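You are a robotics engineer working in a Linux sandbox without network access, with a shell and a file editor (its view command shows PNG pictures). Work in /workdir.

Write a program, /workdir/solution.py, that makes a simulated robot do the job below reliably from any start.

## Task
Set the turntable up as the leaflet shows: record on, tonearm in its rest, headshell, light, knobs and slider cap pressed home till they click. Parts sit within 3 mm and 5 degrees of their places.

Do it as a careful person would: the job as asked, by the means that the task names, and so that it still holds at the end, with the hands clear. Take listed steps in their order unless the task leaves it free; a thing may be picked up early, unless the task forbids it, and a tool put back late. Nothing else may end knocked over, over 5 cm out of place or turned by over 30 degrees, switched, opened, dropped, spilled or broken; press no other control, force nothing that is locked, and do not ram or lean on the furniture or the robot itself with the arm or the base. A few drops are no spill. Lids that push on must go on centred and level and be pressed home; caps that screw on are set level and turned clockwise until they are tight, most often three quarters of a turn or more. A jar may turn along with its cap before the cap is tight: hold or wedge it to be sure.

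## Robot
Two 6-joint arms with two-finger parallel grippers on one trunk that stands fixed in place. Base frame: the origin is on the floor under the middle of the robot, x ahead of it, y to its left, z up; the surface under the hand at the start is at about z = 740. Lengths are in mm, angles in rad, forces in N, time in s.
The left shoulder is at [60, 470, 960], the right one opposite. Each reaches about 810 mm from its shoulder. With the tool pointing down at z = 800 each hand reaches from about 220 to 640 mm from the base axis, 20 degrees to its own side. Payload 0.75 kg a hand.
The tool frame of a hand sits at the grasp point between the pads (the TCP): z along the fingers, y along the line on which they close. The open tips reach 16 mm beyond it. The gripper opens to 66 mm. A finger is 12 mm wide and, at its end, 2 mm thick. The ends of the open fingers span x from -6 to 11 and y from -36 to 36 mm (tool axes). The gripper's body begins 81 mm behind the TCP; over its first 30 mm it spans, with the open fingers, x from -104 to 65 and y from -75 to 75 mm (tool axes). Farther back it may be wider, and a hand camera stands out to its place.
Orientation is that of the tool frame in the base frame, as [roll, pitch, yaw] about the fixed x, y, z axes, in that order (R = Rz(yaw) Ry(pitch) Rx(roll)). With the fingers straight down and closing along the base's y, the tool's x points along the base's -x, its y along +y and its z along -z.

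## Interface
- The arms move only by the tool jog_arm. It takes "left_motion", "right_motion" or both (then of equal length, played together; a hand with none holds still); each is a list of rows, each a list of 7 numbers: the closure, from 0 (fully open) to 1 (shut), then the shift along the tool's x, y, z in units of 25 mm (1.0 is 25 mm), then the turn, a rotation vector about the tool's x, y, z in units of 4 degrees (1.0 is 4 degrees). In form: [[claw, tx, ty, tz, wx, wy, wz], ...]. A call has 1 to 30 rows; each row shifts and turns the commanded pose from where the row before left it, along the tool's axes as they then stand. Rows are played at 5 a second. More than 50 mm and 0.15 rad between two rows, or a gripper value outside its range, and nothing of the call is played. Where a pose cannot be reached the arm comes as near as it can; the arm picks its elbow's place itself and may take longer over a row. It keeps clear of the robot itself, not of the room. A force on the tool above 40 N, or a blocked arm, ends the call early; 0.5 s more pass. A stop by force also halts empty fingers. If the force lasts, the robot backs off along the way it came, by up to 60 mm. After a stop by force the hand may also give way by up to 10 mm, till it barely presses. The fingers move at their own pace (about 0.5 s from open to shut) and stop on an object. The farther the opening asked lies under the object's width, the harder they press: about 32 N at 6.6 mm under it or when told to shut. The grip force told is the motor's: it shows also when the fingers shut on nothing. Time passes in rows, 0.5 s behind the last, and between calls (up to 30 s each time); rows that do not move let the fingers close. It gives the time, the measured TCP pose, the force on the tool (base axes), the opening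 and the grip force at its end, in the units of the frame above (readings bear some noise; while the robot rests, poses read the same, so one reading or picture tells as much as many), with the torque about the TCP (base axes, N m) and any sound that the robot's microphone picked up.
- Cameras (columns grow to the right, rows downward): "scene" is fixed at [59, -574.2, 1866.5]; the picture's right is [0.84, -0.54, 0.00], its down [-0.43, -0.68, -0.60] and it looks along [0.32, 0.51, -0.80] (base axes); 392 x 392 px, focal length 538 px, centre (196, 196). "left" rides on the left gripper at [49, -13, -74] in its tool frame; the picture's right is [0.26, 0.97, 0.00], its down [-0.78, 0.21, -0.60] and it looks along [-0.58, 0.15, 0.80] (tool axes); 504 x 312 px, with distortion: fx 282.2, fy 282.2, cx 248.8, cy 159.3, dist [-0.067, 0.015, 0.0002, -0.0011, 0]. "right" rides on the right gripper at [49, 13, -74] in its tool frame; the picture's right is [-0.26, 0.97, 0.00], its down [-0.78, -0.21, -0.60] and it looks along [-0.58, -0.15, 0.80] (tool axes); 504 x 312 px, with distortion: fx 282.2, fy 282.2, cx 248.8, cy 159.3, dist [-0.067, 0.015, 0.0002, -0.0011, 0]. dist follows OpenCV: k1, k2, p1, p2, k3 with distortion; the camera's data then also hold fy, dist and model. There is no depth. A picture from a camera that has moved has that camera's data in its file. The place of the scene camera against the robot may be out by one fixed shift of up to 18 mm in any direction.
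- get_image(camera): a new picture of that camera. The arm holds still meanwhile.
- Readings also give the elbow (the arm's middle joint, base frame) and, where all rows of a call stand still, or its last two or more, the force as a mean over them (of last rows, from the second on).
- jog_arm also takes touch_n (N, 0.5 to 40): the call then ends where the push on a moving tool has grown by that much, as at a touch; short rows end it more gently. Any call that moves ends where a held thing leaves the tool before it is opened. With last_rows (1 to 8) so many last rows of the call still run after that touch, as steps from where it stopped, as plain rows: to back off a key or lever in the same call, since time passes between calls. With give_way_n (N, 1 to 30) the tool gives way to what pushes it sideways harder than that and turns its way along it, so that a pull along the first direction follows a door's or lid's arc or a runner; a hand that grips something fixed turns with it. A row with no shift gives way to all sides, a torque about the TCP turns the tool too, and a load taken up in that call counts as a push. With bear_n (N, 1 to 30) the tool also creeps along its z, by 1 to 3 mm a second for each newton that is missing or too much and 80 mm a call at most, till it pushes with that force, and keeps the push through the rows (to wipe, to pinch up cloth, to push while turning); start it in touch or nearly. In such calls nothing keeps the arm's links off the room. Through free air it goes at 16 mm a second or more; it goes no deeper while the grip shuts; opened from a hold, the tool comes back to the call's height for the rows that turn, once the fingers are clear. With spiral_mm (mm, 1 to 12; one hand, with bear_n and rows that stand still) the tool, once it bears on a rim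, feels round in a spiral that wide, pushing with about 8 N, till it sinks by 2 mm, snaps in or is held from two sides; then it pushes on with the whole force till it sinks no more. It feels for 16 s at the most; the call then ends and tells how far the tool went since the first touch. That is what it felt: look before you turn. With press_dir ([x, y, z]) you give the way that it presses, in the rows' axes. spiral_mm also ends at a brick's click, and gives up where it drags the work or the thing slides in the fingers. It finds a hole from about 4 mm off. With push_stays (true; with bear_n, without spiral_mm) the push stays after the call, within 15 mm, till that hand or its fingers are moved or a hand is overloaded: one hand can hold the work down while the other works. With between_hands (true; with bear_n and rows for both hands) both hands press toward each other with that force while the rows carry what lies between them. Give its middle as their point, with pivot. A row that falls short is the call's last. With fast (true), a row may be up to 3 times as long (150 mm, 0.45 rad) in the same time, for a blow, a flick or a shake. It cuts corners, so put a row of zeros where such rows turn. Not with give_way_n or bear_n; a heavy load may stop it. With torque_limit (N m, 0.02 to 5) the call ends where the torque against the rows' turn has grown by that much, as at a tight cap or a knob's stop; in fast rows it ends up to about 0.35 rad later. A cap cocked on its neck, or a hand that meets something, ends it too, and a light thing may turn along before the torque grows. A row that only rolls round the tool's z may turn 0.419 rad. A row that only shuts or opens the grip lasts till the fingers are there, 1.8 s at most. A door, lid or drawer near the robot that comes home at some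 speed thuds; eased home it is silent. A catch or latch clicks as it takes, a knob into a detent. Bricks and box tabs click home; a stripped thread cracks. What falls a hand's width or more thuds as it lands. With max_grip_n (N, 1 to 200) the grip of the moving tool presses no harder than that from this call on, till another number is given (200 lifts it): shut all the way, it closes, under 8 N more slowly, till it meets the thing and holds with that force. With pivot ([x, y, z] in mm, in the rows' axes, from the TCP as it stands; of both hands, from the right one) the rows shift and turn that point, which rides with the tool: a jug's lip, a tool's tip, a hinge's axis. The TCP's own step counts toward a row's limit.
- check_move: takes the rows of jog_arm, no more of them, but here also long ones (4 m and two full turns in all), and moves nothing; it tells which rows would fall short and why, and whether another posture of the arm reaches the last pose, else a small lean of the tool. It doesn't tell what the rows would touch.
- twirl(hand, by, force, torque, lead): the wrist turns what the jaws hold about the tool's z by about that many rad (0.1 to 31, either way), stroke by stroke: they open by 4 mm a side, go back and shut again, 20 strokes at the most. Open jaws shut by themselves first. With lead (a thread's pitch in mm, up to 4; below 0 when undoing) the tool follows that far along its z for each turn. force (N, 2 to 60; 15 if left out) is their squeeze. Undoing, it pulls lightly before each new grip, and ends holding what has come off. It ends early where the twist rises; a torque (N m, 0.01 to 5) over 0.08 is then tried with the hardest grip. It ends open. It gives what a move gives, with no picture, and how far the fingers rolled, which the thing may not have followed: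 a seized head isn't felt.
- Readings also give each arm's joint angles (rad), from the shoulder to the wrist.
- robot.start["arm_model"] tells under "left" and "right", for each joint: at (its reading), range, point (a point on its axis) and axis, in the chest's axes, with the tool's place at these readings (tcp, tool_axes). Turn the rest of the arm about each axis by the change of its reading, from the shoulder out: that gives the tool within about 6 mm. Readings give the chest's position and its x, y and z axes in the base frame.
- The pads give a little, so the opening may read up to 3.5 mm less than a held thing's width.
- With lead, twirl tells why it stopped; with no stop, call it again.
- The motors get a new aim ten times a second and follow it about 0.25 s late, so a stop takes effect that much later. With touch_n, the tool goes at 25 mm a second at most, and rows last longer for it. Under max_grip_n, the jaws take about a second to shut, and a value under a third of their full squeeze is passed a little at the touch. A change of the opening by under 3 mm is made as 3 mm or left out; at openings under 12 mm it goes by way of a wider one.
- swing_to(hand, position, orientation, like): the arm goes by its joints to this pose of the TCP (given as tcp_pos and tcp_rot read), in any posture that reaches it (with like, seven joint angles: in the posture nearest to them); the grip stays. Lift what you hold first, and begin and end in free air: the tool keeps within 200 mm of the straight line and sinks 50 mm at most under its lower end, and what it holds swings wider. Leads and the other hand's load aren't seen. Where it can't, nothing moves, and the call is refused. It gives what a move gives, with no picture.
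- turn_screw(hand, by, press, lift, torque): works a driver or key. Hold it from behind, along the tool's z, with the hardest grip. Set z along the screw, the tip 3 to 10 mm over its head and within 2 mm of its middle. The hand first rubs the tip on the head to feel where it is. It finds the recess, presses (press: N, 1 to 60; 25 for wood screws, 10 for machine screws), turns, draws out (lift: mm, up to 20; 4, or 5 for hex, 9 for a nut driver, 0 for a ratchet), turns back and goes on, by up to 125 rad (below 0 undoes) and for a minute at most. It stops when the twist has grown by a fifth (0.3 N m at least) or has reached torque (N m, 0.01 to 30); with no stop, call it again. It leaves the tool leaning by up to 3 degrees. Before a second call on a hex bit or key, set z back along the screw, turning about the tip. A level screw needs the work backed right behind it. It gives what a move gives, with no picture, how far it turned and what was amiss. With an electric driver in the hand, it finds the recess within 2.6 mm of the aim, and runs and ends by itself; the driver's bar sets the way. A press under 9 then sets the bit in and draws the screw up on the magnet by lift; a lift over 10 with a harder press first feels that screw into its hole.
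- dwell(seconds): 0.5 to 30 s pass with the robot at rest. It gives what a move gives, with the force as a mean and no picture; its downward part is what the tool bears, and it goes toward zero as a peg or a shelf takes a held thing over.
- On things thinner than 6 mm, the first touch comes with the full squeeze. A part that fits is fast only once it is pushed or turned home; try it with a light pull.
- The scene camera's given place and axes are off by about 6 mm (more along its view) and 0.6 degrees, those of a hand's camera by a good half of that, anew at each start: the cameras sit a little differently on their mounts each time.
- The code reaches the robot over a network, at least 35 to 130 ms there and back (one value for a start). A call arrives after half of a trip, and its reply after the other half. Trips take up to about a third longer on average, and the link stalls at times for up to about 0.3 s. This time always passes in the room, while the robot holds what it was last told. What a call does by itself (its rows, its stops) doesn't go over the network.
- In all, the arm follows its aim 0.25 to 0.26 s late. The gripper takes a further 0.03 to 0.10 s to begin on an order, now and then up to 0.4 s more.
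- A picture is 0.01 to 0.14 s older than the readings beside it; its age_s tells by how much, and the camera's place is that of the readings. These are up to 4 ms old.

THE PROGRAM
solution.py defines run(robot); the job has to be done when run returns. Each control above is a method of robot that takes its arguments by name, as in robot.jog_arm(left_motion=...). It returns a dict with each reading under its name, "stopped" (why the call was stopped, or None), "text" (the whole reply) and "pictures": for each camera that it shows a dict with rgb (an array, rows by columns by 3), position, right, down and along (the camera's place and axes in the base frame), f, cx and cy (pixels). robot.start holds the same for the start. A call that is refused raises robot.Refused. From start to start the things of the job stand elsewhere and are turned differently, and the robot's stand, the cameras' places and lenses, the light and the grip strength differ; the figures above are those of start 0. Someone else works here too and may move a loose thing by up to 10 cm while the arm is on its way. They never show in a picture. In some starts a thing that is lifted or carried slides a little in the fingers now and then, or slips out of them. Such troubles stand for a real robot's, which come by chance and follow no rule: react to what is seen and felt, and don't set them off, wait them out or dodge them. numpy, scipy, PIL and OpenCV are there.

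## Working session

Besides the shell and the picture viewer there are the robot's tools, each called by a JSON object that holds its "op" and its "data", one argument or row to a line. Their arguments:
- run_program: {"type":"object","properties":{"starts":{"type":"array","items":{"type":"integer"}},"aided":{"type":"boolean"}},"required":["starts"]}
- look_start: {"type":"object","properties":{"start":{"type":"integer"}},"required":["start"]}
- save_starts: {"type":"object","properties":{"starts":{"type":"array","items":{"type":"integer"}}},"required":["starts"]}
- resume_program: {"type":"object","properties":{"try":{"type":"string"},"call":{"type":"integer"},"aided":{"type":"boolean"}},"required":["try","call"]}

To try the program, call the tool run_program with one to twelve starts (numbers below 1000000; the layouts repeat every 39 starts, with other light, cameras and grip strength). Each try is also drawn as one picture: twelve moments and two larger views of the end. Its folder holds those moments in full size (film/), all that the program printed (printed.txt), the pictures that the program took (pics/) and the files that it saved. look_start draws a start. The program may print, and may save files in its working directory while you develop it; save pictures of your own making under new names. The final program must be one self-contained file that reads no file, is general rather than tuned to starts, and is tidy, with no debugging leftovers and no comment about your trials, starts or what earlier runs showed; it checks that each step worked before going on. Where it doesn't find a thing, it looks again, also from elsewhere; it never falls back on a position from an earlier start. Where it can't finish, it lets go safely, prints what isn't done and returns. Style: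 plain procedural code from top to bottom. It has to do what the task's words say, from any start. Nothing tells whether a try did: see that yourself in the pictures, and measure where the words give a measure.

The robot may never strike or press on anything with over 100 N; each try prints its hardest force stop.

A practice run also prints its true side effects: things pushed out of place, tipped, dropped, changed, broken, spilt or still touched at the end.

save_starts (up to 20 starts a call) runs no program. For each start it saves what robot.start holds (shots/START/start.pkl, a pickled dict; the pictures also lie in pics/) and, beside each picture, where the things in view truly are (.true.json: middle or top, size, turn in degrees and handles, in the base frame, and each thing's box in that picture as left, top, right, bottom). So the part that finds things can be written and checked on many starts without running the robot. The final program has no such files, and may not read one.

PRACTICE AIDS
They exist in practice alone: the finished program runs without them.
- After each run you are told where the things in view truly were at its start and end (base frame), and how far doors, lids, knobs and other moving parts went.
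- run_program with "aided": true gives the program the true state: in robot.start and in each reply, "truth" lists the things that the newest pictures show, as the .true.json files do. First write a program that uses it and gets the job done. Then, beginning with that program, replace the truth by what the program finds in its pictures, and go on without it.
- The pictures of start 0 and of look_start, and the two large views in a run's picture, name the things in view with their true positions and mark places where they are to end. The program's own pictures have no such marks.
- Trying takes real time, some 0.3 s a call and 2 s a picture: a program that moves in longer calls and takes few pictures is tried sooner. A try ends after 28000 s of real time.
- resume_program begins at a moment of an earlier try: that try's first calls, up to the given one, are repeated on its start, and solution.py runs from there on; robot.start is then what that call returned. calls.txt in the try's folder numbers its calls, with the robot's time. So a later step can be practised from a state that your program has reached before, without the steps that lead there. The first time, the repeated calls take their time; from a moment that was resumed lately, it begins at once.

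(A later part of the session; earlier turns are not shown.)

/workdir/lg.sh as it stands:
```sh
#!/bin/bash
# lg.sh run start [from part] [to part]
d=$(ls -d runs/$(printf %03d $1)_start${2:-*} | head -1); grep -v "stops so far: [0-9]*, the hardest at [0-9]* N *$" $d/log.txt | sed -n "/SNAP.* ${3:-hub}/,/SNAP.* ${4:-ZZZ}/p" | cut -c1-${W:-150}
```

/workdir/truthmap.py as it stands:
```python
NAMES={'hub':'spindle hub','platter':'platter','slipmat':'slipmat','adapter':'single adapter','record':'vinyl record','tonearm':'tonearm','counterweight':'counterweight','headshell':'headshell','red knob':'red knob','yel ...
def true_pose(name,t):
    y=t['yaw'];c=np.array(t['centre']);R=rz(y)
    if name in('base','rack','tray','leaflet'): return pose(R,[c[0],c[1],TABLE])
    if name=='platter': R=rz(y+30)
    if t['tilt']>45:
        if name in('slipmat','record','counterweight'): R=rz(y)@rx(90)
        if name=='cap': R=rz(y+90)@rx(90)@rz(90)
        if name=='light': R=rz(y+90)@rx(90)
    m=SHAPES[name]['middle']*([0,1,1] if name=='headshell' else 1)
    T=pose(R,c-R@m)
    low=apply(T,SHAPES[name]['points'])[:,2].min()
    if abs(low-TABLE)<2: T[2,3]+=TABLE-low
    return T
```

```bash
cd /workdir && cat src/80_handle.py
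```

```text
# ---------------------------------------------------------------- picking up and putting down

def check_hold(hand):
    """Makes sure that the part is still between the fingers, and measures how it sits there."""
    arm, view = ARMS[hand], take_picture(hand)
    if arm.held not in DISCS and arm.width < 3 or not sight_held(view, hand):
        raise Setback(f"the {arm.held} isn't in the fingers as it should be")
    return view


def reach_for(leg):
    """Takes an open hand to just short of the start of a leg, and gives its picture from there."""
    park(OTHER[leg.hand])
    set_opening(leg.hand, leg.start.opening)
    go_to(leg.hand, leg.start.tool @ shift(0, 0, -STANDOFF), leg.start.back)
    return take_picture(leg.hand)


def take_hold(name, leg):
    """Shuts the fingers on a thing at its noted place."""
    hand, arm, stance = leg.hand, ARMS[leg.hand], leg.start
    T = PLACES[name] @ inv(stance.pose) @ stance.tool
    if norm(T[:3, 3] - stance.tool[:3, 3]) > 12 or angle_between(T, stance.tool) > 15:
        raise Setback(f"the {name} has been moved")
    arm.retreat = T @ shift(0, 0, -STANDOFF)
    glide(hand, T @ shift(0, 0, -16), pace=8)
    settle(hand, T @ shift(0, 0, -16), TIP, 1.8, T[:3, 2])
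    glide(hand, T, pace=5)
    if gap_between(tool_pose(hand), T, TIP)[:3] @ T[:3, 2] > 5:
        raise Setback(f"the fingers met something on the way to the {name}")
    settle(hand, T, TIP, 1.3)
    trace("settled", miss=gap_between(tool_pose(hand), T, TIP))
    set_opening(hand, 0)
    trace("shut", width=arm.width, wanted=leg.width, miss=gap_between(tool_pose(hand), T, TIP))
    if abs(arm.width + 1.5 - leg.width) > 4.5:
        set_opening(hand, stance.opening)
        raise Setback(f"the fingers didn't shut on the {name} as they should")


def pick_up(name, leg):
    hand, arm, view = leg.hand, ARMS[leg.hand], reach_for(leg)
    PLACES[name] = leg.start.pose
    sight_lying(view, name)
    take_hold(name, leg)
    arm.held, arm.hold, arm.retreat = name, inv(tool_pose(hand)) @ PLACES[name], moved(tool_pose(hand), leg.start.leave)
    forget(name)
    JOB.handled.add(name)
    arm.mishaps = 0
    withdraw(hand)
    check_hold(hand)


def ease_off(hand):
    """Takes away the push that a hand has built up."""
    arm = ARMS[hand]
    play(hand, np.linspace(arm.aim, aim_for(hand, arm.q, 0), 5)[1:])


def release(hand, opening):
    arm = ARMS[hand]
    JOB.ends_known.add(arm.held)
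    PLACES[arm.held], JOB.evidence[arm.held], arm.held = tool_pose(hand) @ arm.hold, LEAST_EVIDENCE, None
    set_opening(hand, opening)


def let_go(hand, opening):
    """Opens the fingers and draws them back."""
    ease_off(hand)
    release(hand, opening)
    ARMS[hand].retreat = tool_pose(hand) @ shift(0, 0, -STANDOFF)
    withdraw(hand)


def lower_onto_table(hand, T, opening):
    ARMS[hand].retreat = tool_pose(hand)
    glide(hand, moved(T, 4 * UP), pace=6)
    glide(hand, moved(T, -1.5 * UP), pace=3, free=False)
    trace("down", miss=gap_between(tool_pose(hand), T, TIP))
    let_go(hand, opening)


def set_down(name, leg):
    """Stands a part on the table, to take it anew."""
    hand, stance = leg.hand, leg.end
    go_to(hand, moved(stance.tool, stance.leave), stance.away)
    check_hold(hand)
    lower_onto_table(hand, stance.pose @ inv(ARMS[hand].hold), stance.opening)
    sight_lying(take_picture(hand), name)


def put_aside(hand):
    """Puts what a hand holds down on a free spot, whichever way up."""
    arm = ARMS[hand]
    points = np.vstack([apply(arm.hold, SHAPES[arm.held]["points"]), finger_shape(arm.width + 12)["points"]])
    spots = free_spots(arm.held, np.vstack([circle_points(share * SHAPES[arm.held]["radius"], 0) for share in (0.4, 1)]))
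    middle = apply(arm.hold, SHAPES[arm.held]["middle"])
    poses = np.array([pose(R, spot - R @ middle * [1, 1, 0] + (32 - (points @ R[2]).min()) * UP)
                      for spot in spots for R in downward_turns(hand, spot)]).reshape(-1, 4, 4)
    T = go_to_best(hand, poses, 5 * poses[:, 2, 2] + 5 * np.abs(poses[:, 2, 1]), 15)
    if T is None:
        raise Setback(f"there is no room to put the {arm.held} down")
    lower_onto_table(hand, moved(T, -29 * UP), arm.width + 12)


def tow_base(way, leg):
    """Takes the base by a post and slides it by a shift."""
    hand, arm = leg.hand, ARMS[leg.hand]
    sight_base(reach_for(leg))
    take_hold("base", leg)
    start, base = tool_pose(hand), PLACES["base"]
    for _ in range(30):
        gap = gap_between(tool_pose(hand), moved(start, way), TIP)
        step = np.linalg.pinv(jacobian(hand, arm.q, TIP)) @ gap * min(0.6, 6 / norm(gap[:3]))
        trace("tow", miss=gap, force=arm.force)
        if gap[:3] @ unit(way) < 2 or play(hand, arm.aim + np.outer([0.5, 1], step), rest=2):
            break
    ease_off(hand)
    set_opening(hand, leg.start.opening)
    add_stand(moved(base, gap_between(start, tool_pose(hand), TIP)[:3]))
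    calibrate()
    note_base(JOB.stands[-1])
    arm.retreat = tool_pose(hand) @ shift(0, 0, -STANDOFF)
    withdraw(hand)
    look_for_base(PLACES["base"][:3, 3])
    JOB.towed = JOB.towed + PLACES["base"][:3, 3] - base[:3, 3]
    trace("towed", way=way, by=JOB.towed, turn=wrap(heading(PLACES["base"][:3, 0]) - heading(base[:3, 0])))


# ---------------------------------------------------------------- seating the parts

def seat_frame(view, name):
    """The base as the picture shows it, shifted by as much as the part that takes the named one sits off its place."""
    base, host = sight_base(view), PARTS[name].host
    if host not in JOB.seated:
        return base
    nominal, T = PARTS[host].seat, base @ JOB.seated[host]
    tilt = 0.004 if PARTS[host].round else 0.025
    found = measure(view, host, T, T @ shift(0, 0, 8), [0.3, 0.3, 0.4, tilt, tilt, 0.012], tries=600)
    actual = inv(base) @ found.T if found.good else JOB.seated[host]
    trace("host", change=step_of(inv(nominal) @ actual))
    return base @ (shift(actual[:3, 3] - nominal[:3, 3]) if PARTS[host].round else actual @ inv(nominal))


def come_close(hand, entry, way, nose, hover):
    """Comes up to the entry in steps that all go the same way, so that no joint has to turn back at the end."""
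    ARMS[hand].retreat = moved(entry, -way * (hover + 4))
    for left in (0.5 * hover, 0):
        glide(hand, moved(entry, -way * left), pace=4)
    settle(hand, entry, nose, 0.7, way, tries=10)
    trace("close", miss=gap_between(tool_pose(hand), entry, nose))


def wiggle(hand, T, nose, way, radius):
    """Bears lightly on a rim at T while the nose twists and rubs across the hole, each time in a new direction."""
    q, steps = exact_joints(hand, T, ARMS[hand].q), np.arange(29)
    J = jacobian(hand, q, nose)
    spots = radius * np.sin(steps * np.pi / 4)[:, None] * np.c_[np.cos(0.14 * steps), np.sin(0.14 * steps)]
    moves = np.c_[spots @ np.linalg.svd(way[None])[2][1:], np.outer(0.012 * radius * np.sin(steps * np.pi / 7), way)]
    path = q + moves @ np.linalg.pinv(J).T
    aims = aim_for(hand, path[1:], np.tanh(np.diff(path, axis=0) / 0.0007))
    play(hand, aims + COMPLIANCE * (4 * way @ J[:3]), rest=2)


def push_in(hand, T, nose, way, slack):
    """Slides a part onto its seat at T, a few mm at a time, till no more than the slack is left."""
    def left():
        return gap_between(tool_pose(hand), T, nose)[:3] @ way

    radii = [1.6, 2.2, 3, 4, 5]
    while left() > slack and JOB.part not in JOB.clicked:
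        goal = max(left() - 6, 0)
        glide(hand, moved(T, -way * goal), pace=3, free=False)
        if left() > max(goal + 2.5, slack):
            trace("stuck", goal=goal, left=left(), miss=gap_between(tool_pose(hand), moved(T, -way * left()), nose))
            if not radii:
                raise Setback("the part doesn't go in")
            wiggle(hand, moved(T, -way * left()), nose, way, radii.pop(0))
    trace("in", left=left(), miss=gap_between(tool_pose(hand), T, nose))


def press(hand, T, point, way, most, lean=np.zeros(3)):
    """Pushes harder step by step, keeping the point in line with T, till something clicks or gives way."""
    arm = ARMS[hand]
    for force in np.arange(2.5, most + 1, 2.5):
        J, gap = jacobian(hand, arm.q, point), gap_between(tool_pose(hand), T, point)
        left = gap[:3] @ way
        if JOB.part in JOB.clicked or left < -4:
            break
        gap[:3] -= left * way
        step = COMPLIANCE * (2.5 * (way + lean) @ J[:3]) + 0.6 * np.linalg.pinv(J) @ gap
        if play(hand, arm.aim + np.outer([0.5, 1], step), rest=3):
            break
    trace("press", n=force, left=gap_between(tool_pose(hand), T, point)[:3] @ way, miss=gap_between(tool_pose(hand), T, point), force=arm.force)


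def bear_down(hand, tops, prices, force):
    """Presses with the shut fingertips on the best of some points of the base's frame. Tells whether it reached one."""
    set_opening(hand, 0)
    base, turns = PLACES["base"], downward_turns(hand, apply(PLACES["base"], tops[0]))
    poses = np.array([pose(R, top + 12 * UP - R @ TIP) for top in apply(base, tops) for R in turns])
    costs = np.repeat(prices, len(turns)) + 8 * poses[:, 2, 2] + 4 * np.abs(poses[:, 2, 1])
    over = go_to_best(hand, poses, costs, 6)
    if over is None:
        return False
    T = moved(sight_base(take_picture(hand)) @ inv(base) @ over, -12 * UP)
    come_close(hand, moved(T, 4 * UP), -UP, TIP, 8)
    glide(hand, moved(T, -UP), pace=3, free=False)
    press(hand, T, TIP, -UP, force)
    return True


def lift_off(hand):
    if ARMS[hand].retreat is not None:
        ease_off(hand)
        withdraw(hand)


def press_from_above(name):
    """Presses a part that stands on its seat home with the shut fingertips."""
    top = apply(JOB.seated[name], (0, 0, SHAPES[name]["points"][:, 2].max()))
    for hand in nearer_first(PLACES[name][:3, 3]):
        park(OTHER[hand])
        if bear_down(hand, [top], [0], 32.5):
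            lift_off(hand)
            return
    raise Setback(f"no hand reaches the top of the {name}")


def trim_weight(hand, T, way):
    """Slides the counterweight along its stub till the camera sees it at its place."""
    for _ in range(8):
        base = seat_frame(check_hold(hand), "counterweight")
        left = ((base @ PARTS["counterweight"].seat)[:3, 3] - (tool_pose(hand) @ ARMS[hand].hold)[:3, 3]) @ way
        trace("trim", left=left)
        if abs(left) < 0.9:
            break
        goal = moved(T, way * ((tool_pose(hand)[:3, 3] - T[:3, 3]) @ way + left))
        settle(hand, goal, apply(ARMS[hand].hold, (0, 0, 0)), 0.7, tries=5, free=False)


def plug_headshell(hand, T, nose, way):
    """Presses the headshell home while the other hand keeps the base from sliding."""
    other = OTHER[hand]
    trace("holding", ok=bear_down(other, BRACE_SPOTS, np.abs(BRACE_SPOTS[:, 0] - PIVOT[0]) / 60, 17.5))
    press(hand, T, nose, way, 27.5, lean=-0.25 * UP)
    ease_off(hand)
    lift_off(other)
    if "headshell" not in JOB.clicked:
        raise Setback("the headshell didn't click")


def sight_seated(view, name):
    """Measures a part that has been let go on its seat, and notes it as a piece of the turntable."""
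    base, part = sight_base(view), PARTS[name]
    found = measure(view, name, PLACES[name], shift(PLACES[name][:3, 3]), [2, 2, 2, 0.04, 0.04, 0.04])
    off = off_seat(name, found.T, base)
    trace("result", off=off, tilt=np.degrees(np.arccos(min(1, abs((base @ part.seat)[:3, 2] @ found.T[:3, 2])))))
    if found.count > 25 and found.support < 0.45:
        raise Missing(name)
    if norm(off) > (12 if part.clicks else 4.5):
        PLACES[name] = found.T
        raise Setback(f"the {name} is {norm(off):.0f} mm off its place")
    JOB.evidence.pop(name)
    JOB.seated[name] = inv(base) @ found.T
    note_base(PLACES["base"])


def seat_part(name, leg):
    hand, arm, stance, part = leg.hand, ARMS[leg.hand], leg.end, PARTS[name]
    seat, hover = inv(PLACES["base"]) @ stance.pose, inv(PLACES["base"]) @ moved(stance.tool, stance.leave)
    go_to(hand, PLACES["base"] @ hover @ shift(0, 0, -25), stance.away)
    glide(hand, sight_base(take_picture(hand)) @ hover, pace=8)
    base = seat_frame(check_hold(hand), name)
    T, way, nose = base @ seat @ inv(arm.hold), base[:3, :3] @ part.way, apply(arm.hold, part.nose)
    come_close(hand, moved(T, -way * (part.engaged + 1.5)), way, nose, min(part.hover, 12) - 1.5)
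    push_in(hand, T, nose, way, min(part.engaged - 3.5, 7.5) if part.clicks else 2.5)
    if name == "counterweight":
        trim_weight(hand, T, way)
    elif name == "headshell" and name not in JOB.clicked:
        plug_headshell(hand, T, nose, way)
    else:
        press(hand, T, nose, way, 27.5 if part.clicks else 5)
    let_go(hand, stance.opening)
    sight_seated(take_picture(hand), name)


def lay_disc(name, leg):
    """Lowers a disc over the spindle, guided by the other hand's camera."""
    hand, arm, stance, part = leg.hand, ARMS[leg.hand], leg.end, PARTS[name]
    watcher, middle = OTHER[hand], apply(inv(PLACES["base"]) @ stance.pose, (0, 0, 1))

    def look(sizes):
        view = take_picture(watcher)
        base = seat_frame(view, name)
        found = measure(view, name, tool_pose(hand) @ arm.hold, tool_pose(hand) @ shift(0, 0, 85), sizes)
        trace("disc", change=step_of(inv(tool_pose(hand)) @ found.T @ inv(arm.hold)), off=(inv(base @ part.seat) @ found.T)[:3, 3])
        if not found.good:
            raise Setback(f"the {name} isn't in the fingers as it should be")
        arm.hold = inv(tool_pose(hand)) @ found.T
        hole = apply(arm.hold, (0, 0, 1))
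        return moved(stance.tool, apply(base, middle) - apply(stance.tool, hole)), hole

    go_to(hand, moved(stance.tool, stance.leave + 25 * UP), stance.away)
    glide(hand, moved(stance.tool, stance.leave), pace=8)
    check_hold(hand)
    if not watch(watcher, apply(PLACES["base"], (-30, 5, DECK + 40)), 270):
        raise Setback("the spindle can't be watched")
    T, hole = look([4, 2, 4, 0.04, 0.01, 0.04])
    come_close(hand, moved(T, UP * (part.engaged + 1.5)), -UP, hole, 10)
    T, hole = look([1, 1, 1, 0.01, 0.01, 0.01])
    settle(hand, moved(T, UP * (part.engaged + 1.5)), hole, 0.6, UP, tries=10)
    push_in(hand, T, hole, -UP, 3.5)
    let_go(hand, 14)
    PLACES[name] = PLACES["base"] @ part.seat
    sight_seated(take_picture(watcher), name)
```

```bash
cd /workdir && ./lg.sh 39 97 "red knob" | grep -v "support 0\.[789]\|support 1" | head -150; ls runs/039_start97
```

```text
SNAP 363 red knob
 363  615 PLAN red knob 0.7 R8/7(cam above)
 371  628 settled miss [-0.6 0.5 -0.1 0.1 -0.1 0.0]
 372  629 shut width 20.1 wanted 21 miss [0.6 1.1 0.9 0.3 -0.3 0.2]
 374  631 hold change [0.6 -0.4 0.4 -0.1 0.4 -0.1]
 374  631 PLAN red knob 0.4 R7/7(cam above)
 379  638 hold change [-0.2 0.0 -0.0 0.1 0.5 -0.2]
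 382  643 close miss [0.1 0.1 0.8 0.3 -0.2 0.1]
 383  645 stuck goal 6.7 left 10.1 miss [-0.2 -0.2 -0.0 -0.1 -0.1 0.2]
 384  652 in left 5.7 miss [0.2 0.4 -5.7 0.1 -0.1 -0.4]
     call 392 jog_arm heard: snap snap
 392  665 press n 22.5 left 0.1 miss [0.1 0.5 -0.1 0.1 0.1 -0.1] force [-1.0 -1.7 17.4]
 396  671 result off [0.0 0.0 0.4] tilt 0.2
     TRUE red knob [-0.24  0.21 -0.4 ] tilt 0 yaw 134
SNAP 396 yellow knob
 396  671 PLAN yellow knob 1.2 R0/0(cam above)
 404  684 settled miss [0.1 0.5 0.9 0.3 0.1 0.2]
     MOVED 404 yellow knob [1. 3. 1.] turn 0 tilt 1
 405  685 shut width 20.1 wanted 21 miss [-0.5 -2.8 1.1 -0.6 0.3 0.2]
 407  687 yellow knob v79 support 0.45 count 133 surprise 6.0
 407  687 yellow knob v79 support 0.44 count 131 surprise 2.7
 407  687 SETBACK why Setback("the yellow knob isn't in the fingers as it should be")
 408  687 yellow knob v80 support 0.44 count 133 surprise 5.9
 408  687 yellow knob v80 support 0.46 count 133 surprise 2.8
 412  695 down miss [-0.1 -1.0 0.4 -0.3 0.1 -0.1]
 419  706 PLAN yellow knob 0.6 R0/0(cam above)
 426  718 settled miss [1.1 0.1 0.3 -0.0 -0.2 0.1]
 427  720 shut width 19.7 wanted 21 miss [0.8 -0.2 0.2 -0.1 -0.1 0.0]
 429  722 hold change [-0.2 -0.8 0.0 0.1 1.5 -0.2]
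 429  722 PLAN yellow knob 0.2 R2/2(cam below)
 435  730 hold change [0.0 -0.0 0.0 0.0 0.2 -0.2]
 438  736 close miss [-0.3 -0.1 1.0 0.1 0.1 0.1]
 439  737 in left 5.1 miss [-0.2 0.4 -5.1 0.2 -0.2 0.2]
     call 446 jog_arm heard: snap snap
 446  749 press n 20.0 left -1.3 miss [-0.3 0.8 1.3 0.1 -0.1 0.0] force [5.2 1.9 17.5]
 450  755 result off [-0.0 0.2 -0.2] tilt 0.8
     TRUE yellow knob [-0.37  0.2  -0.4 ] tilt 0 yaw 132
SNAP 450 blue knob
 450  755 PLAN blue knob 1.1 R15/15(cam below)
 458  767 settled miss [0.5 -0.7 0.0 0.1 -0.1 0.1]
 459  769 shut width 20.1 wanted 21 miss [0.1 -1.7 -0.3 -0.2 0.1 0.0]
 461  771 hold change [-0.9 0.9 -0.4 -0.3 0.7 0.3]
 461  771 PLAN blue knob 0.3 R16/16(cam below)
 467  778 hold change [0.1 0.1 -0.0 0.1 -0.3 0.0]
 471  784 close miss [0.1 0.0 1.5 0.4 -0.1 -0.0]
 473  788 in left 3.0 miss [-0.7 0.1 -3.0 -0.1 0.0 0.2]
     call 481 jog_arm heard: snap snap
 481  801 press n 22.5 left -0.3 miss [-0.9 0.9 0.3 -0.0 -0.1 0.2] force [4.9 2.3 18.4]
 485  808 result off [-0.3 0.3 -0.4] tilt 0.7
     TRUE blue knob [ 0.5  0.2 -0.4] tilt 0 yaw 47
SNAP 485 cap
 492  818 cap v93 support 0.68 count 85 surprise 1.5
 492  818 ends votes [59.3 86.2]
 492  818 PLAN cap 3.5 R23/67(cam below)
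 500  829 settled miss [0.3 -0.5 -0.3 -0.2 -0.0 -0.4]
 501  831 shut width 21.1 wanted 22.0 miss [-0.1 -0.8 -0.6 -0.3 0.0 -0.4]
 503  833 hold change [-0.0 0.6 -0.0 0.2 -0.1 0.2]
 503  833 PLAN cap 2.2 R68/68(cam below)
 504  835 swing refused q [0.5 0.2 2.0 -0.4 0.3 0.2] to [0.3 -0.2 2.3 -1.3 -1.0 0.3]
 511  853 cap v97 support 0.66 count 44 surprise 1.6
 511  853 hold change [3.0 0.2 1.3 0.3 -2.3 0.2]
 513  857 close miss [0.0 -0.1 0.8 0.0 0.4 -0.2]
 514  859 in left 3.8 miss [-0.2 -0.8 -3.8 -0.1 -0.2 -0.0]
     call 519 jog_arm heard: snap snap
 519  867 press n 15.0 left -0.2 miss [0.1 -0.7 0.2 0.1 0.1 0.0] force [1.9 2.8 9.8]
 523  873 result off [-1.1 0.2 0.4] tilt 1.5
     TRUE cap [ 0.41  0.19 -0.5 ] tilt 0 yaw 1
SNAP 523 light
 528  880 light v99 support 0.46 count 84 surprise 1.6
 532  887 light v100 support 0.60 count 106 surprise 1.5
 532  887 ends votes [78.0 26.3]
 532  887 PLAN light inf 
 532  887 PLAN light inf 
 532  887 PLAN light inf 
 532  887 PLAN light 14.8 R*30/0(cam above)+R30/60(cam below)
 532  887 PLAN light 16.2 R*30/30(cam below)+R30/60(cam below)
 532  887 PLAN light inf 
 542  933 settled miss [-0.2 -1.0 -0.6 0.0 0.2 -0.2]
 543  934 shut width 17.3 wanted 17.9 miss [-0.4 -0.5 -0.4 0.1 0.2 -0.2]
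 543  934 tow miss [-42.0 0.0 0.0 0.0 0.0 0.0] force [2.9 3.1 -0.6]
 544  936 tow miss [-42.0 0.3 -0.2 -0.5 0.3 0.0] force [9.0 9.5 -0.2]
 545  937 tow miss [-42.1 0.9 -0.4 -0.8 0.7 0.3] force [10.6 10.7 -1.6]
 546  938 tow miss [-42.2 1.1 -0.5 -0.9 1.1 0.4] force [14.4 14.2 -1.5]
     MOVED 546 spindle hub [-3. -1.  0.] turn 0 tilt 0
     MOVED 546 slipmat [-3. -2.  0.] turn 0 tilt 180
     MOVED 546 vinyl record [-3. -1.  0.] turn 0 tilt 0
     MOVED 546 headshell [-2. -2.  0.] turn 0 tilt 92
 547  940 tow miss [-39.9 3.2 -0.8 -0.7 1.2 0.6] force [13.7 10.6 -2.9]
 548  941 tow miss [-37.7 4.8 -0.7 -0.6 1.0 0.9] force [16.4 13.3 -2.1]
     MOVED 548 turntable base [-3. -1.  0.] turn 0 tilt 0
     MOVED 548 spindle hub [-3. -1.  0.] turn 0 tilt 0
     MOVED 548 platter [-3. -1.  0.] turn 0 tilt 0
     MOVED 548 slipmat [-3. -1.  0.] turn 0 tilt 180
     MOVED 548 single adapter [-3. -1.  0.] turn 0 tilt 0
     MOVED 548 vinyl record [-3. -1.  0.] turn 0 tilt 0
     MOVED 548 counterweight [-3. -1.  0.] turn 0 tilt 90
     MOVED 548 headshell [-3. -1.  0.] turn 0 tilt 92
     MOVED 548 slider cap [-2. -2.  0.] turn 0 tilt 0
 549  943 tow miss [-34.9 6.5 -1.1 -0.6 1.1 1.3] force [16.9 12.6 -1.9]
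     MOVED 549 turntable base [-3. -1.  0.] turn 0 tilt 0
     MOVED 549 spindle hub [-3. -1.  0.] turn 0 tilt 0
     MOVED 549 platter [-3.  0.  0.] turn 0 tilt 0
     MOVED 549 slipmat [-3. -1.  0.] turn 0 tilt 180
     MOVED 549 single adapter [-3. -1.  0.] turn 0 tilt 0
     MOVED 549 tonearm [-3. -1.  0.] turn 0 tilt 90
     MOVED 549 counterweight [-3.  0.  0.] turn 0 tilt 90
     MOVED 549 red knob [-3. -1.  0.] turn 0 tilt 0
     MOVED 549 yellow knob [-3. -1.  0.] turn 0 tilt 0
     MOVED 549 blue knob [-3. -1.  0.] turn 0 tilt 0
     MOVED 549 slider cap [-3. -1.  0.] turn 0 tilt 0
 550  944 tow miss [-32.2 7.4 -1.1 -0.2 0.9 1.5] force [16.9 10.9 -2.1]
     MOVED 550 turntable base [-3. -1.  0.] turn 0 tilt 0
     MOVED 550 spindle hub [-3. -1.  0.] turn 0 tilt 0
     MOVED 550 platter [-3. -1.  0.] turn -1 tilt 0
     MOVED 550 slipmat [-3. -1.  0.] turn -1 tilt 180
     MOVED 550 single adapter [-3. -1.  0.] turn 0 tilt 0
     MOVED 550 vinyl record [-4.  0.  0.] turn 0 tilt 0
     MOVED 550 tonearm [-4.  0.  0.] turn 0 tilt 90
     MOVED 550 counterweight [-3. -1.  0.] turn 0 tilt 90
     MOVED 550 headshell [-4.  0.  0.] turn 0 tilt 92
     MOVED 550 red knob [-4.  0.  0.] turn 0 tilt 0
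     MOVED 550 yellow knob [-4. -1.  0.] turn -1 tilt 0
     MOVED 550 blue knob [-4. -1.  0.] turn 0 tilt 0
     MOVED 550 slider cap [-4.  0.  0.] turn 0 tilt 0
 551  946 tow miss [-28.3 8.0 -1.2 -0.1 0.9 1.7] force [17.8 10.4 -1.3]
     MOVED 551 turntable base [-3.  0.  0.] turn 0 tilt 0
     MOVED 551 spindle hub [-3.  0.  0.] turn -1 tilt 0
     MOVED 551 platter [-3. -1.  0.] turn 0 tilt 0
     MOVED 551 slipmat [-3.  0.  0.] turn 0 tilt 180
     MOVED 551 single adapter [-3.  0.  0.] turn 0 tilt 0
     MOVED 551 tonearm [-3. -1.  0.] turn 0 tilt 90
     MOVED 551 counterweight [-3. -1.  0.] turn 0 tilt 90
     MOVED 551 headshell [-4.  0.  0.] turn -1 tilt 92
     MOVED 551 red knob [-4. -1.  0.] turn 0 tilt 0
     MOVED 551 yellow knob [-4.  0.  0.] turn 0 tilt 0
     MOVED 551 blue knob [-4.  0.  0.] turn 0 tilt 0
     MOVED 551 slider cap [-4.  0.  0.] turn 0 tilt 0
 552  947 tow miss [-25.1 8.1 -1.5 -0.1 0.8 1.5] force [17.5 8.9 -1.6]
     MOVED 552 turntable base [-6.  0.  0.] turn -1 tilt 0
     MOVED 552 spindle hub [-5.  0.  0.] turn -1 tilt 0
     MOVED 552 platter [-5.  0.  0.] turn -1 tilt 0
     MOVED 552 slipmat [-5. -1.  0.] turn -1 tilt 180
     MOVED 552 single adapter [-5.  0.  0.] turn -1 tilt 0
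     MOVED 552 vinyl record [-5.  0.  0.] turn -1 tilt 0
     MOVED 552 tonearm [-7.  0.  0.] turn -1 tilt 90
     MOVED 552 counterweight [-6. -1.  0.] turn -1 tilt 90
     MOVED 552 headshell [-6.  1.  0.] turn 0 tilt 92
     MOVED 552 red knob [-7. -1.  0.] turn -1 tilt 0
     MOVED 552 yellow knob [-7.  0.  0.] turn -1 tilt 0
     MOVED 552 blue knob [-7.  0.  0.] turn -1 tilt 0
calls.txt
film
film.png
log.pkl
log.txt
pics
printed.txt
snap116.pkl
snap147.pkl
snap177.pkl
snap215.pkl
snap247.pkl
snap280.pkl
snap314.pkl
snap363.pkl
snap396.pkl
snap450.pkl
snap485.pkl
snap523.pkl
snap85.pkl
solution.py
```

```bash
cd /workdir && ./lg.sh 39 89 "counterweight" | grep -v " base v" | head -130; cat d3.py d4.py sv2.py
```

```text
SNAP 333 counterweight
 333  547 PLAN counterweight 9.8 R37/53(cam below)+L53/39(cam above)
 333  547 PLAN counterweight 12.7 R37/53(cam below)+L53/42(cam above)
 333  547 PLAN counterweight 10.3 R37/53(cam below)+L53/42(cam above)
 333  547 PLAN counterweight 9.2 R37/53(cam below)+L53/39(cam above)
 333  547 PLAN counterweight 8.9 R37/53(cam below)+L53/39(cam above)
 333  547 PLAN counterweight 9.0 R37/53(cam below)+L53/39(cam above)
 333  547 PLAN counterweight 9.7 R37/53(cam below)+L53/39(cam above)
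 333  547 PLAN counterweight 11.3 R37/53(cam below)+L53/42(cam above)
 333  547 PLAN counterweight 24.6 R37/53(cam below)+L45/48(cam below)
 340  587 counterweight v64 support 0.87 count 97 surprise 1.3
 345  595 settled miss [-0.3 -0.8 -0.3 -0.0 0.2 -0.3]
 346  597 shut width 26.8 wanted 28 miss [-0.3 -0.1 -0.2 0.1 0.2 -0.3]
 348  599 counterweight v65 support 0.99 count 83 surprise 0.7
 348  599 hold change [-0.1 -0.3 -0.2 0.2 -0.7 -0.2]
 348  599 PLAN counterweight inf 
 348  599 PLAN counterweight inf 
 348  599 PLAN counterweight inf 
 348  599 PLAN counterweight inf 
 348  599 PLAN counterweight inf 
 348  599 PLAN counterweight inf 
 348  599 PLAN counterweight inf 
 348  599 PLAN counterweight inf 
 348  599 PLAN counterweight inf 
     call 350 swing_to stopped (right hand): the held thing left the tool; the commanded pose is now the measured one 
 354  637 down miss [-1.1 -0.1 1.2 -0.0 0.3 -0.0]
 357  643 PLAN counterweight 7.7 R44/8(cam below)+L53/39(cam above)
 362  654 counterweight v66 support 0.07 count 131 surprise 0.4
 362  654 counterweight v66 support 0.49 count 125 surprise 4.7
 362  654 SETBACK why Missing('counterweight')
 366  660 PLAN counterweight 7.5 R0/0(cam below)+L53/39(cam above)
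 370  670 counterweight v68 support 0.88 count 128 surprise 0.9
 373  676 settled miss [0.2 -0.4 0.3 -0.1 0.0 -0.1]
 374  677 shut width 26.6 wanted 28 miss [1.2 0.2 0.4 0.0 -0.1 -0.2]
 376  679 counterweight v69 support 0.94 count 132 surprise 2.3
 376  679 hold change [0.1 0.8 -0.7 0.4 -2.7 0.2]
 376  679 PLAN counterweight 7.1 R3/3(cam above)+L53/39(cam above)
 380  688 counterweight v70 support 0.91 count 133 surprise 0.9
 380  688 hold change [0.4 0.1 -0.1 0.5 -1.1 0.1]
 382  692 down miss [-0.3 -0.1 -0.2 0.0 0.1 0.3]
 386  698 counterweight v71 support 0.92 count 127 surprise 2.1
 386  698 PLAN counterweight 8.3 L0/0(cam below)+L53/39(cam above)
 393  726 counterweight v72 support 0.86 count 128 surprise 0.9
 401  738 settled miss [-0.5 0.2 0.0 0.0 0.2 -0.0]
 402  740 shut width 26.6 wanted 28 miss [-0.2 1.0 -1.9 0.0 0.0 -0.1]
 404  742 counterweight v73 support 0.62 count 122 surprise 3.2
 404  742 hold change [-1.6 0.9 -0.7 -1.9 2.7 0.2]
 404  742 PLAN counterweight 6.1 L3/3(cam below)+L53/39(cam above)
 408  752 counterweight v74 support 0.76 count 122 surprise 1.4
 408  752 hold change [0.5 0.0 -0.1 0.1 -0.5 -0.0]
 410  756 down miss [0.2 -0.1 1.0 0.1 0.1 -0.2]
 414  762 counterweight v75 support 0.83 count 129 surprise 0.4
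 414  762 PLAN counterweight 7.3 L0/0(cam above)+L53/39(cam above)
 418  785 counterweight v76 support 0.86 count 125 surprise 0.4
 421  791 settled miss [-0.2 0.7 0.0 0.3 -0.0 -0.3]
 422  792 shut width 26.4 wanted 28 miss [0.7 0.1 -0.3 0.0 -0.2 -0.2]
 424  794 counterweight v77 support 0.74 count 125 surprise 2.7
 424  794 hold change [0.3 0.5 -0.7 -1.1 -3.3 -0.1]
 424  794 PLAN counterweight 6.4 L4/4(cam above)+L53/39(cam above)
 427  803 counterweight v78 support 0.73 count 131 surprise 3.3
 427  803 hold change [2.6 -1.1 0.7 -2.7 -6.8 -0.2]
 429  807 down miss [-2.0 0.8 -3.7 0.1 0.5 -0.3]
 433  813 counterweight v79 support 0.61 count 122 surprise 1.6
 433  813 PLAN counterweight 3.8 L53/39(cam above)
 438  821 counterweight v80 support 0.90 count 101 surprise 3.1
 442  828 settled miss [0.2 -0.7 -0.5 0.2 0.1 0.0]
 443  830 shut width 26.8 wanted 28 miss [0.4 3.9 -0.6 0.2 0.4 0.3]
 445  832 counterweight v81 support 0.82 count 87 surprise 2.7
 445  832 hold change [-0.7 -1.7 -0.3 -0.8 0.6 0.3]
 445  832 PLAN counterweight 2.2 L37/37(cam above)
 446  834 swing refused q [0.8 0.1 2.4 0.0 -0.7 -0.1] to [0.7 1.0 0.9 -0.3 0.7 -2.2]
 454  863 counterweight v83 support 0.88 count 90 surprise 2.0
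 454  863 hold change [-0.0 -1.2 0.0 -0.2 -0.2 -0.1]
 454  863 tonearm v83 support 0.92 count 138 surprise 2.2
 454  863 host change [-0.3 0.7 -0.4 1.0 -0.1 -0.4]
 457  868 close miss [-0.6 -0.5 0.1 0.3 -0.2 -0.2]
 458  870 stuck goal 25.1 left 28.0 miss [0.1 -2.0 -1.4 -0.0 0.4 0.2]
 465  887 in left 0.7 miss [-0.7 -0.9 -0.8 -0.2 0.3 -0.1]
 466  887 counterweight v84 support 0.74 count 77 surprise 0.2
 466  887 hold change [0.1 -0.0 0.1 -0.0 0.3 0.0]
 466  887 tonearm v84 support 0.71 count 173 surprise 1.9
 466  887 host change [-0.0 0.1 -0.5 0.9 -2.0 0.3]
 466  887 trim left 1.2
 469  890 counterweight v85 support 0.75 count 77 surprise 0.2
 469  890 hold change [0.0 0.0 -0.0 0.1 -0.2 -0.1]
 469  890 tonearm v85 support 0.71 count 158 surprise 1.8
 469  890 host change [0.2 0.2 -0.7 0.7 -1.9 -0.2]
 469  890 trim left 0.3
 473  897 counterweight v86 support 0.68 count 86 surprise 1.2
 473  897 result off [-0.3 0.7 0.2] tilt 0.9
     TRUE counterweight [-0.21  1.03 -1.3 ] tilt 89 yaw 0
SNAP 473 headshell
 473  897 PLAN headshell 3.5 L30/30(cam below)
 478  905 headshell v87 support 0.85 count 172 surprise 1.3
 483  913 settled miss [-0.3 -0.2 0.4 -0.1 -0.1 0.1]
 484  915 shut width 16.7 wanted 18 miss [-0.2 -0.1 0.7 -0.1 -0.2 0.1]
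 486  917 headshell v88 support 0.69 count 137 surprise 1.3
 486  917 hold change [0.0 0.3 -0.2 -1.0 -0.7 0.8]
 486  917 PLAN headshell 0.6 L29/29(cam below)
 492  924 headshell v90 support 0.62 count 137 surprise 0.6
 492  924 hold change [-0.5 -0.2 -0.2 -0.5 1.0 0.4]
 492  924 tonearm v90 support 0.92 count 104 surprise 1.7
 492  924 host change [0.0 -0.2 0.0 -1.7 -0.1 0.3]
 495  929 close miss [-0.0 0.3 0.3 0.2 0.1 0.1]
 497  933 in left 6.4 miss [6.5 0.7 2.3 -0.1 -0.4 -0.2]
     MOVED 498 tonearm [2. 8. 1.] turn -19 tilt 88
     MOVED 498 counterweight [ -1. -10.  -1.] turn -19 tilt 88
 508  950 close miss [-0.1 0.3 -1.0 -0.4 0.2 0.1]
 516  964 press n 17.5 left 5.0 miss [0.5 -0.0 -5.0 0.1 -0.0 -0.1] force [0.4 0.3 22.4]
 516  964 holding ok True
 516  964 press n 2.5 left 156.3 miss [174.2 -452.6 -340.0 27.6 1.6 -71.0] force [1.3 -0.4 0.5]
 519  969 SETBACK why Setback("the headshell didn't click")
 520  969 headshell v92 support 0.38 count 137 surprise 2.1
 520  969 headshell v92 support 0.54 count 91 surprise 2.0
 524  977 down miss [-0.1 0.1 -4.0 -0.1 0.0 -0.0]
 531  987 PLAN headshell 0.8 L8/7(cam below)
 537  996 headshell v94 support 0.94 count 154 surprise 0.6
 543 1006 settled miss [0.4 -0.5 0.5 -0.2 0.2 -0.3]
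 544 1007 shut width 16.7 wanted 18 miss [0.7 -0.7 0.8 -0.2 0.2 -0.3]
 546 1009 headshell v95 support 0.73 count 123 surprise 1.8
 546 1009 hold change [0.4 0.9 -0.6 -0.2 -0.3 -0.1]
 546 1009 PLAN headshell 0.4 L8/8(cam below)
 552 1017 headshell v97 support 0.78 count 137 surprise 0.4
 552 1017 hold change [-0.1 0.1 0.0 0.3 0.7 -0.4]
 552 1017 tonearm v97 support 0.54 count 172 surprise 1.5
 552 1017 host change [-0.0 -0.0 -0.3 0.0 -0.1 -0.2]
 556 1023 close miss [1.0 0.3 0.6 -0.2 -0.1 0.4]
 558 1026 in left 3.6 miss [3.6 0.6 -0.1 -0.3 -0.2 0.4]
 563 1035 swing refused q [0.7 0.7 1.5 1.2 0.6 1.4] to [0.7 0.8 1.4 1.2 0.6 1.4]
 568 1042 close miss [0.1 0.1 -0.5 -0.0 0.2 -0.0]
import pickle,json,glob,time,sys
exec(''.join(open(f).read() for f in sorted(glob.glob('src/*.py'))))
from show import rundir,sheet
np.set_printoptions(precision=2,suppress=True,linewidth=200)
exec('def draw'+open('d2.py').read().split('def draw')[1])
def trace(*a,**k): pass
def getrun(run=None):
    LOG,A,JOB.sightings,JOB.stands=pickle.load(open(rundir(run)+'/log.pkl','rb'))[:4]
    for h,a in A.items(): ARMS[h]=SimpleNamespace(**a)
    V=[v for t,v in LOG if t=='view']
    for v in V: v['image']=v['rgb'].astype(np.float32)
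    return V,[v for t,v in LOG if t=='call']
def crop_at(v,X,half,out=300,im=None,k=1):
    u=project(v,apply(inv(v['T']),X));im=v['rgb'][:,:,::-1].copy() if im is None else im
    M=np.array([[1,0,-((u[0]+.5)*k-half*k)],[0,1,-((u[1]+.5)*k-half*k)]])*out/(2*half*k)
    return cv2.warpAffine(im,M,(out,out),flags=cv2.INTER_CUBIC)
from d3 import *
exec(open('truthmap.py').read())
TRUTH={}
def load_snap(run,n):
    n,A,J,P,T=pickle.load(open(rundir(run)+'/snap%d.pkl'%n,'rb'));vars(JOB).update(J);PLACES.clear();PLACES.update(P);TRUTH.update(T)
    for h,a in A.items(): ARMS[h]=SimpleNamespace(**a)
    if not PARTS: SHAPES['base']=base_shape();SHAPES.update(bystander_shapes());describe_parts()
def why(hand,q):
    c,r=arm_spheres(hand,q[None]);o={'floor/trunk':clearance(c,r,list(PLACES))[0]}
    for k in PLACES: o[k]=clearance(c,r,[j for j in PLACES if j!=k],table=False)[0]
    o['all']=arm_clearance(hand,q[None])[0]
    return {k:round(float(v),1) for k,v in o.items() if v<25}
# big crops, raw + fit
from d4 import *
run=sys.argv[1];V,C=getrun(run)
if not PARTS: SHAPES['base']=base_shape();SHAPES.update(bystander_shapes());describe_parts()
ims=[];lab=[]
for a in sys.argv[2:]:
    i,_,name=a.partition(':');v=V[int(i)]
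    tag,f=[x for x in v['fits'] if x[0].startswith(name)][-1]
    X=apply(f['T'],SHAPES[tag]['middle']);half=max(25,1.2*SHAPES[tag]['radius']*v['f']/X[2])
    ims.append(crop_at(v,apply(v['T'],X),half,420,draw(v,f,6),6));lab.append(a)
sheet(ims,'v/a.png',min(3,len(ims)),1,lab)
```

```bash
cd /workdir && ./lg.sh 39 97 "light" | grep -v "MOVED\|support 0\.[789]\|support 1\| tow miss" | sed -n 12,120p; sed -n 495,510p runs/039_start89/calls.txt | cut -c1-260
```

```text
 543  934 shut width 17.3 wanted 17.9 miss [-0.4 -0.5 -0.4 0.1 0.2 -0.2]
 570  972 towed way [-42.0 0.0 0.0] by [-39.1 -3.3 0.0] turn -3.5
 570  972 PLAN light 14.7 R*30/0(cam above)+R30/60(cam below)
 570  972 PLAN light inf 
 570  972 PLAN light inf 
 570  972 PLAN light 14.8 R*30/0(cam above)+R30/60(cam below)
 570  972 PLAN light 16.4 R*30/30(cam below)+R30/60(cam below)
 570  972 PLAN light inf 
 577 1013 settled miss [-0.1 -1.2 -0.1 0.0 -0.1 -0.0]
 578 1014 shut width 12.2 wanted 51.0 miss [-0.0 -1.0 0.2 -0.1 -0.0 0.2]
 579 1016 SETBACK why Setback("the fingers didn't shut on the light as they should")
 581 1021 PLAN light 14.9 R*30/30(cam below)+R30/60(cam below)
 581 1021 PLAN light inf 
 581 1021 PLAN light inf 
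 581 1021 PLAN light 16.3 R*30/0(cam above)+R30/60(cam below)
 581 1021 PLAN light 16.3 R*30/30(cam below)+R30/60(cam below)
 581 1021 PLAN light inf 
 586 1056 light v105 support 0.26 count 116 surprise 1.4
 586 1056 light v105 support 0.34 count 97 surprise 2.2
 586 1056 SETBACK why Missing('light')
 593 1066 light v107 support 0.63 count 98 surprise 3.1
 596 1070 light v108 support 0.48 count 103 surprise 1.7
 596 1070 ends votes [75.9 30.8]
 596 1070 PLAN light 9.4 R*23/67(cam below)
 603 1088 settled miss [0.2 0.6 -0.3 -0.0 0.0 0.2]
 604 1089 shut width 12.2 wanted 13.7 miss [0.2 -0.1 -0.5 0.1 0.2 0.0]
 606 1091 light v110 support 0.32 count 97 surprise 1.8
 606 1091 hold change [2.1 1.3 0.2 4.7 -0.2 -12.0]
 606 1091 PLAN light 2.6 R67/67(cam below)
 606 1091 swing refused q [0.6 1.0 0.9 0.2 0.9 2.7] to [0.8 0.1 2.0 -1.3 -0.2 1.1]
 615 1123 hold change [0.3 -0.2 -0.3 -0.5 -1.5 0.5]
 617 1127 close miss [-0.6 -0.1 -0.4 -0.2 0.2 -0.1]
 618 1128 stuck goal 6.9 left 11.6 miss [-1.6 -2.0 0.0 -0.6 0.4 -0.1]
 620 1137 stuck goal 5.5 left 11.6 miss [-1.2 -2.2 0.0 -0.7 0.7 0.0]
 622 1145 stuck goal 5.0 left 10.6 miss [-1.1 -2.5 0.0 -0.5 0.9 -0.5]
 623 1152 in left 0.8 miss [2.5 5.9 -0.8 1.7 -0.6 -0.2]
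 634 1170 press n 27.5 left -0.4 miss [-0.8 0.4 0.4 0.1 -0.2 0.3] force [5.5 5.9 27.1]
 638 1176 light v113 support 0.50 count 78 surprise 1.7
 638 1176 result off [-0.2 -1.4 -1.7] tilt 3.0
 647 1190 close miss [-0.2 0.6 -1.1 0.1 0.1 -0.1]
 649 1193 press n 5.0 left -4.3 miss [1.4 0.7 4.3 0.2 -0.4 0.1] force [0.8 1.5 2.6]
 651 1197 SETBACK why Setback("the light didn't click")
 651 1197 PLAN light 0.3 R5/7(cam below)
 655 1202 light v115 support 0.46 count 100 surprise 0.9
 655 1202 light v115 support 0.42 count 100 surprise 1.6
 655 1202 SETBACK why Missing('light')
 663 1214 light v117 support 0.28 count 121 surprise 1.5
 663 1214 light v117 support 0.33 count 109 surprise 1.5
 667 1219 light v118 support 0.52 count 110 surprise 1.5
 667 1219 light v118 support 0.47 count 118 surprise 1.7
 667 1219 ends votes [-1.4 0.1]
 667 1219 SETBACK why Missing('light')
 689 1245 base v125 support 0.00 count 0 surprise 0.0
 695 1254 base v127 support 0.00 count 0 surprise 0.0
 698 1258 base v128 support 0.00 count 10 surprise 0.1
 704 1267 base v130 support 0.00 count 0 surprise 0.0
 707 1270 base v131 support 0.00 count 0 surprise 0.0
 713 1278 base v133 support 0.00 count 0 surprise 0.0
 725 1294 light v137 support 0.61 count 31 surprise 2.2
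 729 1299 light v138 support 0.48 count 96 surprise 1.7
 729 1299 ends votes [69.4 13.9]
 729 1299 PLAN light inf 
 729 1299 PLAN light 3.0 L22/67(cam below)
 729 1299 PLAN light 3.4 L60/30(cam above)
 729 1299 PLAN light 9.1 L*15/75(cam below)
 729 1299 PLAN light 7.3 R13/7(cam above)+R30/60(cam below)
 729 1299 PLAN light inf 
 729 1299 PLAN light 4.1 L67/22(cam above)
 729 1299 PLAN light 2.9 L22/67(cam below)
 741 1347 settled miss [0.4 0.8 0.7 0.1 -0.0 -0.0]
 742 1349 shut width 17.3 wanted 17.9 miss [0.7 0.8 0.7 0.0 0.0 -0.1]
 769 1388 base v140 support 0.63 count 406 surprise 0.4
 769 1388 base v140 support 0.63 count 406 surprise 0.4
 769 1388 base v140 support 0.63 count 407 surprise 0.4
 769 1388 base v140 support 0.63 count 406 surprise 0.4
 772 1392 base v141 support 0.64 count 411 surprise 0.1
 772 1392 base v141 support 0.65 count 411 surprise 0.1
 772 1392 base v141 support 0.64 count 411 surprise 0.1
 772 1392 base v141 support 0.64 count 409 surprise 0.1
 781 1401 base v144 support 0.61 count 401 surprise 0.9
 781 1401 base v144 support 0.60 count 402 surprise 0.5
 781 1401 base v144 support 0.61 count 402 surprise 0.9
 781 1401 base v144 support 0.60 count 403 surprise 0.4
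 787 1408 base v146 support 0.52 count 349 surprise 0.9
 787 1408 base v146 support 0.53 count 348 surprise 0.8
 787 1408 base v146 support 0.53 count 347 surprise 0.7
 787 1408 base v146 support 0.54 count 351 surprise 0.7
 817 1440 base v156 support 0.69 count 386 surprise 0.8
 826 1449 base v159 support 0.67 count 400 surprise 1.8
 826 1449 base v159 support 0.68 count 401 surprise 1.7
 826 1449 base v159 support 0.66 count 396 surprise 1.8
 826 1449 base v159 support 0.68 count 400 surprise 1.7
 832 1456 base v161 support 0.53 count 345 surprise 1.2
 832 1456 base v161 support 0.53 count 345 surprise 1.2
 832 1456 base v161 support 0.52 count 346 surprise 1.1
 832 1456 base v161 support 0.51 count 348 surprise 1.0
 856 1482 SETBACK why Setback("the base isn't to be seen")
 856 1482 PLAN light 3.1 L22/67(cam below)
 861 1488 light v170 support 0.28 count 123 surprise 2.3
 861 1488 light v170 support 0.38 count 81 surprise 1.7
 861 1488 SETBACK why Missing('light')
 868 1499 light v172 support 0.44 count 105 surprise 2.2
 872 1504 light v173 support 0.46 count 104 surprise 1.5
 872 1504 ends votes [74.1 10.7]
 872 1504 PLAN light inf 
 872 1504 PLAN light 6.4 R8/7(cam above)+L15/75(cam below)
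 872 1504 PLAN light inf 
 872 1504 PLAN light 6.0 L67/22(cam above)
 881 1547 settled miss [0.2 0.3 -0.5 -0.0 0.1 0.1]
495 929.0 s jog_arm
496 930.9 s jog_arm
497 932.8 s jog_arm
498 934.2 s jog_arm
499 937.2 s swing_to
500 938.7 s swing_to
501 940.6 s swing_to
502 942.5 s swing_to
503 943.7 s jog_arm
504 943.9 s get_image
505 946.0 s jog_arm
506 947.6 s jog_arm
507 948.9 s jog_arm
508 950.1 s jog_arm
509 951.8 s jog_arm
510 953.4 s jog_arm
```

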